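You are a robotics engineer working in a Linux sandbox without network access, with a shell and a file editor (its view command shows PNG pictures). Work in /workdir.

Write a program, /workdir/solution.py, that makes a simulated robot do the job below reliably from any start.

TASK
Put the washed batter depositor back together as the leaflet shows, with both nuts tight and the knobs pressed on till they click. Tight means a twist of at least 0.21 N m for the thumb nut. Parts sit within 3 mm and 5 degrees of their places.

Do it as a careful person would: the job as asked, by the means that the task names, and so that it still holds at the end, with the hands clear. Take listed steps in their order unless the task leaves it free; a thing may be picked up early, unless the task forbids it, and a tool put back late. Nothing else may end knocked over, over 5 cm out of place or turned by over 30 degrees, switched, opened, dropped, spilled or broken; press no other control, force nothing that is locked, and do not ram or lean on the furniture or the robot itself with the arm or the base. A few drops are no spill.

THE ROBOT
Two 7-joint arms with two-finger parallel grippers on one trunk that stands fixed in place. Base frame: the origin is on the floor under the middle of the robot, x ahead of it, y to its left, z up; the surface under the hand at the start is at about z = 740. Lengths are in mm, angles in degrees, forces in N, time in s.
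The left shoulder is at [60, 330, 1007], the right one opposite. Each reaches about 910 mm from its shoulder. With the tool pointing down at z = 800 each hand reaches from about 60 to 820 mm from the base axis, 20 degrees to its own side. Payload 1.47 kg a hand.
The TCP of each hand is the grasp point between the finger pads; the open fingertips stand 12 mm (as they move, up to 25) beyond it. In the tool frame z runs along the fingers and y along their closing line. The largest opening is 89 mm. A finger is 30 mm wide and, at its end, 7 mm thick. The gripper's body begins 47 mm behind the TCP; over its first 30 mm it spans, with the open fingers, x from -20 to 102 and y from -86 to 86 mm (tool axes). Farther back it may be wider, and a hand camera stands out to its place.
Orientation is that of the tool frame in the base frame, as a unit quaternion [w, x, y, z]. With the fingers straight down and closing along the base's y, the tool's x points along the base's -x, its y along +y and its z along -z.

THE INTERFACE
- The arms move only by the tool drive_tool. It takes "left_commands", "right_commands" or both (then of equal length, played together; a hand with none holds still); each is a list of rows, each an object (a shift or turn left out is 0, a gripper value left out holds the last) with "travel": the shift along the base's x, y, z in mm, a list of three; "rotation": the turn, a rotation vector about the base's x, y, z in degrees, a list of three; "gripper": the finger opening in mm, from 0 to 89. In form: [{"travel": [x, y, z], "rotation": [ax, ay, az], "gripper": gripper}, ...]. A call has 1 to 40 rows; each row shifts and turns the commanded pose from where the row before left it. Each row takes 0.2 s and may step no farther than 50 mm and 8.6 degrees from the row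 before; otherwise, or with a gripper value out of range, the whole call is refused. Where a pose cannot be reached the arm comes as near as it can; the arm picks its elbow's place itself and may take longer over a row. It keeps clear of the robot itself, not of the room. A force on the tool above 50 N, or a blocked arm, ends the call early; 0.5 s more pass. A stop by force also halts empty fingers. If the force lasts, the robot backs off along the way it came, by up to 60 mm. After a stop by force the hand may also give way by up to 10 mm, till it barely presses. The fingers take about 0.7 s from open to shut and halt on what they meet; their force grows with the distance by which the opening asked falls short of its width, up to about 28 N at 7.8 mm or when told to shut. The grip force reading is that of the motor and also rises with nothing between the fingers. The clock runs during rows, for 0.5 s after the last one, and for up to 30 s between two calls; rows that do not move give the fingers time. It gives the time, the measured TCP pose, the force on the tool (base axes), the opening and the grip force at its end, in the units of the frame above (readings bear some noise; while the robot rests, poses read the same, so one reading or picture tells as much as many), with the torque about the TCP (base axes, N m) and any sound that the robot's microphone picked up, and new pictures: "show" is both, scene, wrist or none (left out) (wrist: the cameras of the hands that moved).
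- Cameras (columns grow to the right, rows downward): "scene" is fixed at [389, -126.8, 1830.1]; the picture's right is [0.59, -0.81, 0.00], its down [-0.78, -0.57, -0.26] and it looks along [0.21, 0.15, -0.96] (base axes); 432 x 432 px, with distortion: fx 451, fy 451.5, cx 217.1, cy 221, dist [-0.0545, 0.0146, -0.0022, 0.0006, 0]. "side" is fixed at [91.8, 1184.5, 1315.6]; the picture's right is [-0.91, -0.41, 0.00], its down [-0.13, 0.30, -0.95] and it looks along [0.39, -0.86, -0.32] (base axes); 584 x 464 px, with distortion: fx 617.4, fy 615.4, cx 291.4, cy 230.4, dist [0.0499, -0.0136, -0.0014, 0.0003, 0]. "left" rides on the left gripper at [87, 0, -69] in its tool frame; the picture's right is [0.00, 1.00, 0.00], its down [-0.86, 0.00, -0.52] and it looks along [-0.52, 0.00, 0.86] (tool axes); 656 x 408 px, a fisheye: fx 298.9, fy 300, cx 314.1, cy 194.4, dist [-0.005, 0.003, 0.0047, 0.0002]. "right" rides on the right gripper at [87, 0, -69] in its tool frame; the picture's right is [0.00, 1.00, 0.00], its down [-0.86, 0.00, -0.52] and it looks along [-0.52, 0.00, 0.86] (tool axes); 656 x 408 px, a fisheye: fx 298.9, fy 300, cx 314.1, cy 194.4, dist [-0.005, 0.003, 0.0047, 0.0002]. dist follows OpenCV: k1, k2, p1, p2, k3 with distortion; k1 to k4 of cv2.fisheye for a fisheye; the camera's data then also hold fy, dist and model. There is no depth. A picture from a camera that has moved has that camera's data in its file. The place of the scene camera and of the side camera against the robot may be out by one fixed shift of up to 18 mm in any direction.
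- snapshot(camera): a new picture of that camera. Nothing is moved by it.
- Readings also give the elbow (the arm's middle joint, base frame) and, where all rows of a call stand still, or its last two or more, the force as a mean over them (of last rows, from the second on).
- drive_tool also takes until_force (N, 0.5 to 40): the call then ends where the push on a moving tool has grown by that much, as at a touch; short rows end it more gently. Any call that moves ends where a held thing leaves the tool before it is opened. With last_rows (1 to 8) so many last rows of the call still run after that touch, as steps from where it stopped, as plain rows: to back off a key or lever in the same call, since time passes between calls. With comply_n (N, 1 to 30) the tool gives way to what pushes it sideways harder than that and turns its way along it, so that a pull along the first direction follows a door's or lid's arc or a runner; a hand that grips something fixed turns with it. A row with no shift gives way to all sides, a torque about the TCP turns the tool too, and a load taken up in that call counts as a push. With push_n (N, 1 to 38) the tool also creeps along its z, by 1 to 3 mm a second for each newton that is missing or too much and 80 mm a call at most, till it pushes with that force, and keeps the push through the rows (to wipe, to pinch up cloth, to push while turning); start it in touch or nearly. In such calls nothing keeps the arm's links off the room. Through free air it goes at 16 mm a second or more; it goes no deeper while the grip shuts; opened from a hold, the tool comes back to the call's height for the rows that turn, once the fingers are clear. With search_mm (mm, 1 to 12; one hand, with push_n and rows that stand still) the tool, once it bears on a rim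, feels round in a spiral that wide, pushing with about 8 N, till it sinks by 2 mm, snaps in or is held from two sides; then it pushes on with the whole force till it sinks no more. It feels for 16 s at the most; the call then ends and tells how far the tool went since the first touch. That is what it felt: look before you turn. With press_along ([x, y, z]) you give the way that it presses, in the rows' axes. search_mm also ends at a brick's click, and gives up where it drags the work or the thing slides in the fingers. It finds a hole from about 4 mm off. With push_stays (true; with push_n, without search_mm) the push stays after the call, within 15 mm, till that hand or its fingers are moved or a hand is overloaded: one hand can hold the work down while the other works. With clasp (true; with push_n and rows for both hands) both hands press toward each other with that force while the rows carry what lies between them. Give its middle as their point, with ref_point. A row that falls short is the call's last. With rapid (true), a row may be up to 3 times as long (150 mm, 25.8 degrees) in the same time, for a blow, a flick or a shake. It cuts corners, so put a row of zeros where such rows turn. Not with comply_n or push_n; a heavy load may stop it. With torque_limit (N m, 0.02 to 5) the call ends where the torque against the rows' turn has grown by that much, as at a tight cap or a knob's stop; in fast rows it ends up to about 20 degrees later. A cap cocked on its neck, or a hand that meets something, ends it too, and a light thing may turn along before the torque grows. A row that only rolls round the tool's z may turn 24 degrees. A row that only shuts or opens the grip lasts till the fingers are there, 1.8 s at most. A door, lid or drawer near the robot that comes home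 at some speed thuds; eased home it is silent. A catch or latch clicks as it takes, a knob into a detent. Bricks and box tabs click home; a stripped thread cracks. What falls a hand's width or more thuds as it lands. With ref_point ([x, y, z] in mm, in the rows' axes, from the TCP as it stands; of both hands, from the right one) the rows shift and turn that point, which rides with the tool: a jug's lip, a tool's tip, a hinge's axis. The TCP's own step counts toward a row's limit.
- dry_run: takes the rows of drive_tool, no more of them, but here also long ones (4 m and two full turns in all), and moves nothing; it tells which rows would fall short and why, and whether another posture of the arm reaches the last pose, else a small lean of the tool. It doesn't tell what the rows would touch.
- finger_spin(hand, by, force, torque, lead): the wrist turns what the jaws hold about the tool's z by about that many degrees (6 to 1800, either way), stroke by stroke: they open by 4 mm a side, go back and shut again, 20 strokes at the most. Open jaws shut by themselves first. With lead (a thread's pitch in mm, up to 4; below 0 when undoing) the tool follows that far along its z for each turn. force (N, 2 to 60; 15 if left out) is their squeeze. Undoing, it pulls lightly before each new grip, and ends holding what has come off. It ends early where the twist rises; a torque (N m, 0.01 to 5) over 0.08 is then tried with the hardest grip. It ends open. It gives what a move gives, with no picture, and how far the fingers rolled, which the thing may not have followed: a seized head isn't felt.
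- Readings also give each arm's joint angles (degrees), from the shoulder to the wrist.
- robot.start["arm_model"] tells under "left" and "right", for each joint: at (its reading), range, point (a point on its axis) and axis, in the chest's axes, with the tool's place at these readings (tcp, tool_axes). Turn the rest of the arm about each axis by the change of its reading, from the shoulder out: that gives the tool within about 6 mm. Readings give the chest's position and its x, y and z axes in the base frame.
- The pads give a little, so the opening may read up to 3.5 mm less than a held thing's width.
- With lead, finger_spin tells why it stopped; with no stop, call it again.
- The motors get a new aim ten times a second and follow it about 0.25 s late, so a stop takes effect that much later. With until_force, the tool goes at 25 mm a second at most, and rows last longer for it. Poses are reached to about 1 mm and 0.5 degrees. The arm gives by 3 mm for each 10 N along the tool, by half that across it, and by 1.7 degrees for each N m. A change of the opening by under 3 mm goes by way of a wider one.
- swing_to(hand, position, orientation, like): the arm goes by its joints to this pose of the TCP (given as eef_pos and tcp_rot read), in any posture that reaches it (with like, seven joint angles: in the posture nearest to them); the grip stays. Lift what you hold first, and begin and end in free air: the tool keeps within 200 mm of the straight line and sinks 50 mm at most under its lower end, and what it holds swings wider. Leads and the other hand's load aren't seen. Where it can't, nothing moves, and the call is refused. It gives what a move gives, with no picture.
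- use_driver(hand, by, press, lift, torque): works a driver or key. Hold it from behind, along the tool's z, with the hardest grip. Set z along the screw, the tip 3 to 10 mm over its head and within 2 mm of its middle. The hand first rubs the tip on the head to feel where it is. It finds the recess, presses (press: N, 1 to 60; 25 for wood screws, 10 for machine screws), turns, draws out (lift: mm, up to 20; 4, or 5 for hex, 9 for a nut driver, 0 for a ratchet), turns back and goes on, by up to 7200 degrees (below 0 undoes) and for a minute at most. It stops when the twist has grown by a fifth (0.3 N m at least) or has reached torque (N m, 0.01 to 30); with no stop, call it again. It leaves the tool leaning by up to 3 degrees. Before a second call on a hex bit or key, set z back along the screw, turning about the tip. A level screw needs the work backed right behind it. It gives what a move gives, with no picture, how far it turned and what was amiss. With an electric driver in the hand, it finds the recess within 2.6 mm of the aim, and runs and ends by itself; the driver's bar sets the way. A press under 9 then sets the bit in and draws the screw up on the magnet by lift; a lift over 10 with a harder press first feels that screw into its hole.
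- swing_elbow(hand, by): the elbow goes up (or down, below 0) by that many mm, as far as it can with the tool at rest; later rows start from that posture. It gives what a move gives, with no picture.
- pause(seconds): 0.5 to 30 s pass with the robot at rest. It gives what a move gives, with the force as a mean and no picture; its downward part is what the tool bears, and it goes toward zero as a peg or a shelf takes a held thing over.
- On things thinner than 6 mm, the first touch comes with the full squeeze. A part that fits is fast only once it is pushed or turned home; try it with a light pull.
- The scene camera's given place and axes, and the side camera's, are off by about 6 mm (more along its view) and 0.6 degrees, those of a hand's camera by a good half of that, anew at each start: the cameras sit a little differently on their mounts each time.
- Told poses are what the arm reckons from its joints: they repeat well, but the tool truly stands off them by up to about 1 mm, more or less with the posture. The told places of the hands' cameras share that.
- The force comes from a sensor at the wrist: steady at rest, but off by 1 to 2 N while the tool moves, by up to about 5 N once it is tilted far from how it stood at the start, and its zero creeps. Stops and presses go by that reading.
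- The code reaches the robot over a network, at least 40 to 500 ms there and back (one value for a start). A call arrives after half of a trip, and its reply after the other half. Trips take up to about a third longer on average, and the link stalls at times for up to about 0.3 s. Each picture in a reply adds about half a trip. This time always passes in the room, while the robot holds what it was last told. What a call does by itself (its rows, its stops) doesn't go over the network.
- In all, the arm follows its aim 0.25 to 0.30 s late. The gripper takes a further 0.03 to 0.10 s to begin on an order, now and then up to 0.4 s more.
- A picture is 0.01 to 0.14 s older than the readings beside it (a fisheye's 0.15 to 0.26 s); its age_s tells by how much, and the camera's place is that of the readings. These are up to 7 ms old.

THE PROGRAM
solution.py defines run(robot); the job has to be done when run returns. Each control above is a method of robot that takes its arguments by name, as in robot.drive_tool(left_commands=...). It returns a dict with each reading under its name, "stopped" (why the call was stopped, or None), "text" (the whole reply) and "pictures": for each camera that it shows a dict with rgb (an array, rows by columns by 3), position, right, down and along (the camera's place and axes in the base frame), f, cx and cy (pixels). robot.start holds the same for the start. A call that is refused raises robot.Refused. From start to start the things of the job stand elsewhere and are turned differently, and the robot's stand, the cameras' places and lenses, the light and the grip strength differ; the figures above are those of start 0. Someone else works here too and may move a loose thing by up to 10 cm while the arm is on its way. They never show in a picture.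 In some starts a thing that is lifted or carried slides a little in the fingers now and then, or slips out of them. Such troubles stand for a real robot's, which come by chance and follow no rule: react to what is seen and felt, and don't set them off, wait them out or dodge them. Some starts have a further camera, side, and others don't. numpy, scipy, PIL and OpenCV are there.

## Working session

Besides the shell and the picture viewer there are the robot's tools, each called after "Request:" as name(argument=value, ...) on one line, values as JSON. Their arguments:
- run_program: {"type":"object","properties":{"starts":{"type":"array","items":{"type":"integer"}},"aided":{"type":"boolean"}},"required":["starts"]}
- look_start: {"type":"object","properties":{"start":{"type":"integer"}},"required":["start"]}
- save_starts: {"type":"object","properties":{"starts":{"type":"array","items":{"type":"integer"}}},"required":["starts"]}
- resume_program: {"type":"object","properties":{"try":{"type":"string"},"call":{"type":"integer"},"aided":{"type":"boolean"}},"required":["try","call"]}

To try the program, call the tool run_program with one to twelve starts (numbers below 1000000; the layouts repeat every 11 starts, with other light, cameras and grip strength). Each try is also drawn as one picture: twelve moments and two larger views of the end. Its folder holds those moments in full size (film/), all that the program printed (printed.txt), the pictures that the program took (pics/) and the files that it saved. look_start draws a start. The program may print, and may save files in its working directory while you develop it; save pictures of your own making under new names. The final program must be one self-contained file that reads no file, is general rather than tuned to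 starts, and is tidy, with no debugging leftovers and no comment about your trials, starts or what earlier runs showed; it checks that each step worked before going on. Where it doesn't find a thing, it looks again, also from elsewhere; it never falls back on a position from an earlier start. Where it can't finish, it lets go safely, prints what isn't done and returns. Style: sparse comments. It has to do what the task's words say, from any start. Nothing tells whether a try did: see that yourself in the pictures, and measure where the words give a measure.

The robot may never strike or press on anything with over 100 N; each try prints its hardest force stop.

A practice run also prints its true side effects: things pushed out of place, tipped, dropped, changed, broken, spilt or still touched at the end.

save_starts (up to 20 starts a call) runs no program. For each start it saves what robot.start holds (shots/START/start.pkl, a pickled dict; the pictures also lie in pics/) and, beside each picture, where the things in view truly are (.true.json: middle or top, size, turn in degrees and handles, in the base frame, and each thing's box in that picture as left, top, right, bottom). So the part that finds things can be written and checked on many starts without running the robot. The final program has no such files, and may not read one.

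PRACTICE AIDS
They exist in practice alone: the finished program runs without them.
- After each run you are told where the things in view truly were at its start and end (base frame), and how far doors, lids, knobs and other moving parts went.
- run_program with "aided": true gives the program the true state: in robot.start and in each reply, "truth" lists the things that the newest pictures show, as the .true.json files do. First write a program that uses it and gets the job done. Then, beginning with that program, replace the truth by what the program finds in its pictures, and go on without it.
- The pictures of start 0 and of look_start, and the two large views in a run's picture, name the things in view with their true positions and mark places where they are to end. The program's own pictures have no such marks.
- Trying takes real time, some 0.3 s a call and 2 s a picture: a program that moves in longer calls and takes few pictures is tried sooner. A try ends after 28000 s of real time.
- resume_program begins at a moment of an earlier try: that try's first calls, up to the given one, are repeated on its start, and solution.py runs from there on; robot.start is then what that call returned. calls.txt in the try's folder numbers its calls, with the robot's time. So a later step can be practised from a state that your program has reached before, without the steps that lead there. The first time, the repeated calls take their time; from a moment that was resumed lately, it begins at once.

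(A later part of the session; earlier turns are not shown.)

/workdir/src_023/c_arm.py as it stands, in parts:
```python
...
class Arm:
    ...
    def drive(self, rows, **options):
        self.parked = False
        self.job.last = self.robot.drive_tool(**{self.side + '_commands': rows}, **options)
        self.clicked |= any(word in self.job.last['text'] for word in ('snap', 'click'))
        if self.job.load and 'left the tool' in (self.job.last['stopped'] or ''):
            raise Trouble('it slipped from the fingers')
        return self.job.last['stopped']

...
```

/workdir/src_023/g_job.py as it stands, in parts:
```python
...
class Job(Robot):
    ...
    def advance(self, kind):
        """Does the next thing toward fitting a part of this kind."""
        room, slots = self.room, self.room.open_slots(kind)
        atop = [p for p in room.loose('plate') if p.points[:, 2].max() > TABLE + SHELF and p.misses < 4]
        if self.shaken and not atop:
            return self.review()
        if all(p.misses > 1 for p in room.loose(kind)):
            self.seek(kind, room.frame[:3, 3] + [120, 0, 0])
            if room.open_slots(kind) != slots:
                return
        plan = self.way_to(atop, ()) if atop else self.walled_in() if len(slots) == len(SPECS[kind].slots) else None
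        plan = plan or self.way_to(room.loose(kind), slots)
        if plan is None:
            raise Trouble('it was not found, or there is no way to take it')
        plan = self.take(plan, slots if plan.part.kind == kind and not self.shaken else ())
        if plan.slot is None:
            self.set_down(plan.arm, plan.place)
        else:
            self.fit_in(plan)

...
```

```bash
cd /workdir; for r in runs/023*; do echo "== $r"; grep "DROP\|TROUBLE\|SLID\|REFUSED\|Error" $r/log.txt | sed 's/TROUBLE //;s/it was not found, or there is no way to take it/NOWAY/;s/it slipped from the fingers/slip/;s/  */ /g' | cut -c1-44 | head -22 | tr '\n' ';'; echo; done
```

```text
== runs/023_start55
367 DROP plate 5;367 slip;397 SLID;398 it has slid too far;
== runs/023_start56
326 DROP barrel 2;326 slip;349 slip;513 slip;526 the arm fell short;542 slip;613 it lies another way up;693 it lies another way up;712 slip;770 DROP nut 3;770 slip;881 slip;936 DROP bar 13;936 slip;959 NOWAY;
== runs/023_start57
333 DROP plate 12;333 slip;563 DROP bar 20;563 slip;578 NOWAY;
== runs/023_start58
74 it has moved;358 DROP plate 9;358 slip;375 it is not where it was;391 it is not where it was;407 it is not where it was;423 it is not where it was;439 it is not where it was;455 it is not where it was;471 it is not where it was;487 it is not where it was;503 it is not where it was;519 it is not where it was;535 it is not where it was;551 it is not where it was;567 it is not where it was;584 it is not where it was;600 it is not where it was;616 it is not where it was;632 it is not where it was;
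== runs/023_start59
363 DROP plate 10;363 slip;391 the hand met something;689 DROP nut 7;689 slip;819 slip;
== runs/023_start60
341 DROP plate 7;341 slip;366 SLID;420 SLID;466 DROP nut 13;466 slip;485 it lies another way up;503 it lies another way up;632 stopped in row 5 (right hand): the arm w;637 stopped in row 3 (right hand): the arm w;642 stopped in row 3 (right hand): the arm w;647 stopped in row 3 (right hand): the arm w;653 stopped in row 3 (right hand): the arm w;700 slip;732 slip;853 DROP bar 3;853 slip;889 the arm cannot go that way;913 slip;959 slip;
== runs/023_start62
76 slip;90 slip;109 SLID;284 SLID;335 DROP barrel 4;335 slip;358 SLID;381 DROP plate 14;381 slip;403 slip;504 slip;574 slip;712 DROP bar 20;712 slip;726 NOWAY;
== runs/023_start63
76 it has moved;144 DROP nut 20;144 slip;412 slip;438 the fingers met something;456 it is not where it was;475 it is not where it was;494 it is not where it was;513 it is not where it was;532 it is not where it was;552 it is not where it was;571 it is not where it was;590 it is not where it was;611 it lies another way up;632 it lies another way up;654 it lies another way up;675 it lies another way up;694 it is not where it was;715 it lies another way up;735 it lies another way up;753 it is not where it was;
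== runs/023_start64
331 DROP plate 2;331 slip;812 DROP nut 9;812 slip;
== runs/023_start65
321 DROP plate 8;321 slip;347 slip;369 slip;405 it does not sit in its place;418 the arm fell short;458 it is not where it was;505 it is not where it was;520 it is not where it was;535 it is not where it was;554 it is not where it was;573 it is not where it was;592 it is not where it was;612 it is not where it was;631 it is not where it was;650 it is not where it was;
```

```bash
cd /workdir && for s in 55 58 59 63 64 65; do echo "=== $s"; grep "DROP\|TROUBLE\|seek\|plan \|grip \|sight\|SLID" runs/023_start$s/log.txt | sed 's/np.float64//g;s/array//g;s/  */ /g' | cut -c1-150 | awk '/plan plate/&&!n{n=NR} {a[NR]=$0} END{for(i=n+4;i<n+26&&i<=NR;i++)print a[i]}'; done
```

```text
=== 55
363 grip plate 54.0 18.5 [-0.32 -0.18 -0.19]
367 DROP plate 5
367 TROUBLE it slipped from the fingers
375 seek plate [680.7 -99.3] [(([679.33, 19.8 , 879.61]), 0, 2.0)]
383 plan piston [772.07 144.01 790.83] 0 left 8.56 [-15. 12.] 26 None [-120. 12.] 0 [419.16 208.55]
387 sight 1 [770.09 143.34 739.88] 0.69 free [770.43 143.36 741.23] 0.14 0.69
387 plan piston [770.09 143.34 788.88] 0 left 12.32 [-15. 12.] 26 None [-120. 12.] 0 [419.16 208.55]
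389 sight 2 [770.1 143.23 739.88] 0.73 free [770.4 143.28 740.97] 0.18 0.73
392 grip piston 14.8 15.5 [ 0.09 -0.29 0.14]
397 SLID
398 TROUBLE it has slid too far
418 plan piston [570.65 12.87 790.83] 0 left 7.23 [-22.5 0. ] 26 None [-127.5 0. ] 0 [420. 210.]
422 sight 1 [570.01 12.52 739.88] 0.81 free [569.64 12.76 738.84] 0.07 0.81
422 plan piston [570.01 12.52 788.88] 0 left 11.33 [-67.5 0. ] 26 None [-135. 0.] 0 [550. 40.]
426 sight 2 [569.96 12.31 739.88] 0.77 free [569.95 12.62 738.59] 0.19 0.82
429 grip piston 14.8 17.5 [-0.16 0.59 0.24]
451 plan piston [550.86 39.7 790.83] 0 left 11.23 [-22.5 0. ] 26 None [-127.5 0. ] 0 [430. 210.]
455 sight 1 [550.51 39.1 739.88] 0.81 free [550.18 39.29 738.78] 0.09 0.81
455 plan piston [550.51 39.1 788.88] 0 left 15.22 [-52.5 0. ] 26 None [-127.5 0. ] 0 [430. 210.]
459 sight 2 [550.19 39.06 739.88] 0.77 free [550.03 39.37 738.79] 0.16 0.76
462 grip piston 14.8 17.1 [ 0.31 -0.06 0.04]
483 plan knob [522.85 -60.62 752.13] 0 left 7.23 [-22.5 0. ] 35 None [-142.5 0. ] 0 [530. -10.]
=== 58
354 grip plate 54.0 18.7 [-0.51 -0.15 0.39]
358 DROP plate 9
358 TROUBLE it slipped from the fingers
366 seek plate [ 678.2 -176.7] [(([ 676.62, -129.98, 881.23]), 0, 2.0)]
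370 plan nut [ 566.49 -199.06 749.16] 0 right 7.55 [60. 0.] 39 None [-82.5 0. ] 0 [ 520. -100.]
375 sight 1 [ 565.39 -194.25 740.16] 0.18 free [ 565.52 -194.25 740.43] 0.12 0.16
375 TROUBLE it is not where it was
386 plan nut [ 566.49 -199.06 749.16] 0 right 17.05 [60. 0.] 39 None [-82.5 0. ] 0 [ 520. -100.]
391 sight 1 [ 565.37 -194.78 740.16] 0.12 free [ 565.3 -194.88 740.58] 0.71 0.12
391 TROUBLE it is not where it was
402 plan nut [ 566.49 -199.06 749.16] 0 right 25.05 [60. 0.] 39 None [-82.5 0. ] 0 [ 520. -100.]
407 sight 1 [ 565.4 -194.06 740.16] 0.24 free [ 565.29 -193.97 740.87] 0.68 0.23
407 TROUBLE it is not where it was
418 plan nut [ 566.49 -199.06 749.16] 0 right 33.05 [60. 0.] 39 None [-82.5 0. ] 0 [ 520. -100.]
423 sight 1 [ 565.87 -194.23 740.16] 0.16 free [ 565.99 -194.26 740.34] 0.38 0.16
423 TROUBLE it is not where it was
434 plan nut [ 566.49 -199.06 749.16] 0 right 41.05 [60. 0.] 39 None [-82.5 0. ] 0 [ 520. -100.]
439 sight 1 [ 565.52 -194.44 740.16] 0.17 free [ 565.45 -194.47 740.89] 0.91 0.16
439 TROUBLE it is not where it was
450 plan nut [ 566.49 -199.06 749.16] 0 right 49.05 [60. 0.] 39 None [-82.5 0. ] 0 [ 520. -100.]
455 sight 1 [ 565.44 -194.76 740.16] 0.16 free [ 565.27 -194.76 741.02] 1.13 0.15
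455 TROUBLE it is not where it was
=== 59
359 grip plate 54.0 23.4 [-0.57 -0.34 -0.02]
363 DROP plate 10
363 TROUBLE it slipped from the fingers
371 seek plate [677.4 -54.4] [(([677.8 , -30.43, 882.16]), 0, 2.0)]
379 plan nut [538.78 -90.14 749.56] 0 left 11.26 [-45. 0.] 39 None [-142.5 0. ] 0 [520. 0.]
384 sight 1 [540.67 -89.65 740.54] 1.0 free [540.27 -89.49 739.24] 0.88 1.0
384 plan nut [540.67 -89.65 749.54] 0 left 15.0 [-45. 0.] 39 None [-142.5 0. ] 0 [520. 0.]
386 sight 2 [540.56 -89.76 740.54] 1.0 free [540.56 -89.86 740.27] 0.85 1.0
391 TROUBLE the hand met something
406 plan nut [538.12 -89.77 749.56] 0 left 15.36 [-67.5 0. ] 39 None [-142.5 0. ] 0 [520. 0.]
411 sight 1 [540.75 -89.86 740.54] 0.99 free [540.62 -89.16 738.78] 0.51 1.0
411 plan nut [540.75 -89.86 749.54] 0 left 19.06 [-75. 0.] 39 None [-142.5 0. ] 0 [520. 0.]
415 sight 2 [540.82 -90.04 740.54] 0.98 free [540.74 -89.45 739.51] 0.35 1.0
421 grip nut 27.2 27.6 [2.58 0.04 2.99]
444 plan nut [519.18 0.17 749.56] 0 left 19.23 [-30. 0.] 39 None [-142.5 0. ] 0 [490. 20.]
449 sight 1 [521.2 -0.21 740.54] 1.0 free [520.48 0.23 738.77] 0.08 1.0
449 plan nut [521.2 -0.21 749.54] 0 left 23.0 [-30. 0.] 39 None [-142.5 0. ] 0 [490. -20.]
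451 sight 2 [521.37 -0.39 740.54] 1.0 free [520.57 0.07 739.26] 0.25 1.0
454 grip nut 27.6 23.1 [ 0.53 -0.11 0.09]
475 plan knob [ 633.58 -205.9 750.86] 0 right 10.49 [112.5 30. ] 35 None [-67.5 30. ] 0 [ 518.27 -135.83]
482 sight 1 [ 639.99 -206.03 740.16] 0.9 free [ 640.11 -206.6 740.17] 3.06 0.96
482 plan knob [ 639.99 -206.03 750.86] 0 right 14.81 [120. 30.] 35 None [-67.5 30. ] 0 [ 518.27 -135.83]
=== 63
408 grip plate 53.9 20.9 [ 0.01 -0.26 0.97]
412 TROUBLE it slipped from the fingers
420 seek plate [ 678.8 -139.4] [(([676.62, 69.6 , 879.61]), 0, 2.0)]
428 plan knob [ 738.88 -115.15 750.37] 0 right 9.27 [82.5 18. ] 35 None [-67.5 18. ] 0 [509.64 -69.14]
434 sight 1 [ 738.27 -113.8 739.67] 0.53 free [ 738.73 -114.31 738.43] 2.05 0.62
434 plan knob [ 738.27 -113.8 750.37] 0 right 12.2 [82.5 18. ] 35 None [-67.5 18. ] 0 [509.64 -69.14]
436 sight 2 [ 738.03 -114.39 739.67] 0.56 free [ 738.55 -113.66 741.6 ] 4.84 0.57
438 TROUBLE the fingers met something
449 plan knob [ 737.26 -116.43 750.37] 0 right 13.75 [60. 24.] 35 None [-67.5 24. ] 0 [508.98 -67.53]
456 sight 1 [ 739.66 -114.1 739.67] 0.39 free [ 739.41 -114.19 739.22] 0.61 0.5
456 TROUBLE it is not where it was
468 plan knob [ 737.4 -116.58 749.11] 0 right 17.75 [60. 24.] 35 None [-67.5 24. ] 0 [509.08 -67.77]
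475 sight 1 [ 739.28 -114.02 739.67] 0.44 free [ 739.03 -114.26 737.55] 0.58 0.5
475 TROUBLE it is not where it was
487 plan knob [ 737.44 -116.36 749.58] 0 right 21.75 [60. 24.] 35 None [-67.5 24. ] 0 [509.15 -67.96]
494 sight 1 [ 738.89 -113.81 739.67] 0.39 free [ 738.11 -114.22 735.92] 1.13 0.53
494 TROUBLE it is not where it was
506 plan knob [ 737.42 -116.38 750.37] 0 right 25.75 [60. 24.] 35 None [-67.5 24. ] 0 [508.98 -67.53]
513 sight 1 [ 739.84 -114.19 739.67] 0.37 free [ 739.53 -114.76 737.51] 1.3 0.52
513 TROUBLE it is not where it was
525 plan knob [ 739.46 -112.7 752.07] 90 right 44.77 [60.01 32. ] 35.0 None [-60. 32.] 90.0 [502.26 -75.12]
532 sight 1 [ 739.18 -111.91 761.07] 0.3 free [ 739.71 -111.5 764.48] 178.0 0.32
=== 64
327 grip plate 54.0 23.9 [ 0.59 -0.63 0.32]
331 DROP plate 2
331 TROUBLE it slipped from the fingers
339 seek plate [ 679.3 -106.6] [(([677.61, 70.02, 880.73]), 0, 2.0)]
347 plan knob [593.94 39.96 750.72] 0 right 10.61 [-7.5 42. ] 35 None [-52.5 42. ] 0 [436.34 -45.24]
353 sight 1 [593.77 39.78 740.02] 1.0 free [593.72 39.83 739.85] 0.25 1.0
353 plan knob [593.77 39.78 750.72] 0 right 13.8 [-7.5 42. ] 35 None [-52.5 42. ] 0 [436.34 -45.24]
355 sight 2 [593.53 39.85 740.02] 1.0 free [593.41 39.98 740.28] 0.68 1.0
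358 grip knob 23.6 28.0 [-0.47 -0.04 0.31]
375 plan knob [588.44 101.93 750.72] 0 left 10.28 [-150. -12.] 35 None [-150. -12.] 0 [421.1 70.64]
380 sight 1 [587.91 101.86 739.91] 0.96 free [588.79 102.42 738.31] 1.17 0.98
380 plan knob [587.91 101.86 750.61] 0 left 13.24 [-142.5 -12. ] 35 None [-150. -12.] 0 [421.1 70.64]
385 sight 2 [587.89 101.87 739.91] 0.95 free [588.6 102.31 739.27] 2.8 0.98
389 grip knob 23.6 22.7 [-0.2 0.26 -0.09]
406 plan nut [538.29 25.17 749.42] 0 left 7.29 [-45. 0.] 39 None [-127.5 0. ] 0 [520. 140.]
411 sight 1 [540.04 25.26 740.31] 1.0 free [539.75 25.59 739. ] 0.57 1.0
411 plan nut [540.04 25.26 749.31] 0 left 11.0 [-45. 0.] 39 None [-127.5 0. ] 0 [520. 140.]
413 sight 2 [540. 25.26 740.31] 1.0 free [540.07 25.06 740.04] 1.21 1.0
416 grip nut 27.2 27.5 [ 0.1 -0.76 0.42]
433 plan nut [516.13 143.46 749.42] 0 left 11.23 [-22.5 0. ] 39 None [-135. 0.] 0 [530. 40.]
438 sight 1 [520.7 140.34 740.31] 1.0 free [520.03 140.6 738.88] 0.29 1.0
438 plan nut [520.7 140.34 749.31] 0 left 15.0 [-22.5 0. ] 39 None [-135. 0.] 0 [530. 40.]
=== 65
317 grip plate 54.0 23.1 [-0.6 0.28 -0.37]
321 DROP plate 8
321 TROUBLE it slipped from the fingers
331 seek plate [678.6 7.5] [(([678.53, -62.36, 813.83]), 0, (1.94))]
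331 plan plate [678.53 -62.36 813.83] 0 right 40.01 [39.66 18. ] 65 None [90. 18.] 0 [410. 35.18]
338 sight 1 [677.92 -61.76 805.83] 0.99 free [678.02 -61.66 806.49] 0.09 0.99
338 plan plate [677.91 -61.75 813.83] 0 right 43.2 [39.66 18. ] 65 None [90. 18.] 0 [410. 35.18]
340 sight 2 [678.07 -61.72 805.83] 0.92 free [678.2 -61.61 806.55] 0.29 0.96
343 grip plate 54.0 24.7 [0.48 0.22 0.81]
347 TROUBLE it slipped from the fingers
355 seek plate [659. -77.5] [(([675.94, -64.13, 815.73]), 16, (1.96))]
355 plan plate [675.94 -64.13 815.73] 16 right 36.84 [54.91 37.28] 65 None [90. 24.] 0 [410. 33.18]
359 sight 1 [675.64 -61.92 808.04] 0.96 free [675.7 -61.95 808.46] 15.89 0.97
359 plan plate [675.61 -64.15 815.73] 16 right 40.6 [54.96 37.28] 65 None [90. 24.] 0 [410. 33.18]
361 sight 2 [675.73 -61.86 808.04] 0.97 free [675.8 -61.92 808.45] 15.77 0.97
365 grip plate 54.0 24.8 [ 0.07 -0.13 0.37]
369 TROUBLE it slipped from the fingers
377 seek plate [ 621.1 -111.8] [(([669.54, -55.27, 813.72]), 2, (1.93))]
377 plan plate [669.54 -55.27 813.72] 2 right 40.13 [ 7.51 17.94] 65 None [90. 18.] 0 [410. 35.18]
381 sight 1 [669.13 -55.46 805.73] 1.0 free [669.23 -55.61 806.35] 0.53 1.0
381 plan plate [669.18 -55.77 813.72] 2 right 43.64 [ 7.58 11.94] 65 None [90. 12.] 0 [410. 33.55]
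385 sight 2 [669.26 -55.53 805.73] 0.88 free [669.45 -55.66 806.21] 0.04 0.94
```

```bash
cd /workdir; ls; wc -l src/*.py dev.py; cat build.sh; cat S L C
```

```text
C
L
P.py
S
Z.py
ba.pkl
ba.py
ba2.py
ba3.py
build.sh
cam.py
dev.py
e1.py
e2.py
ed.py
ik.py
lib.py
lib0.py
m.py
mont.py
off.py
ortho.py
pics
runs
shots
solution.py
src
src_020
src_021
src_022
src_023
src_old
start0
sw.py
t1.py
t2.py
t3.py
t4.py
t5.py
t6.py
t7.py
t8.py
t9.py
u1.py
u10.py
u2.py
u3.py
u4.py
u5.py
u6.py
u7.py
u8.py
u9.py
up.py
v
vert.py
w1.py
w10.py
w11.py
w12.py
w13.py
w14.py
w15.py
w16.py
w17.py
w18.py
w19.py
w2.py
w20.py
w21.py
w22.py
w23.py
w24.py
w25.py
w26.py
w3.py
w4.py
w5.py
w6.py
w7.py
w8.py
w9.py
x_hand.py
   268 src/a_geom.py
   271 src/b_vision.py
   216 src/c_arm.py
   338 src/d_room.py
   235 src/e_plan.py
   203 src/f_job.py
   393 src/g_job.py
   106 dev.py
  2030 total
#!/bin/bash
# build.sh [UNTIL] [run call]
cd /workdir; cat src/[a-y]_*.py dev.py > solution.py
echo "UNTIL = '$1'" >> solution.py
if [ -n "$2" ]; then echo "RESUME = ('$2', $3)" >> solution.py; else echo "RESUME = None" >> solution.py; fi
echo "CAP, DROPS = ${CAP:-2600}, ${DROPS:-None}" >> solution.py
python3 -m pyflakes solution.py 2>/dev/null; python3 -c "import ast;ast.parse(open('solution.py').read())"
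#!/bin/bash
# S runprefix: troubles of each run in a batch
for r in runs/$1*; do echo "== $r $(tail -1 $r/log.txt)"; grep "TROUBLE\|SLID\|REFUSED\|Error\|searched\|pressed" $r/log.txt | cut -c1-${3:-90} | head -${2:-14}; done
#!/bin/bash
# L run [n]: brief log
r=$(ls -d runs/$1* | tail -1)
grep -v "^[0-9]*     \|^  \|flat \[\|^$" $r/log.txt | cut -c1-170 | tail -${2:-60}
#!/bin/bash
# C run from to: all lines for calls from..to
r=$(ls -d runs/$1* | tail -1)
awk -v a=$2 -v b=${3:-99999} '$1+0>=a && $1+0<=b' $r/log.txt | sed -e 's/the force on the tool changed by as much as was asked; the commanded pose now lies on the row.s line, as far along as the tool got/TOUCH/g' -e 's/\["stopped in row[^"]*TOUCH"\]//' | cut -c1-330
```

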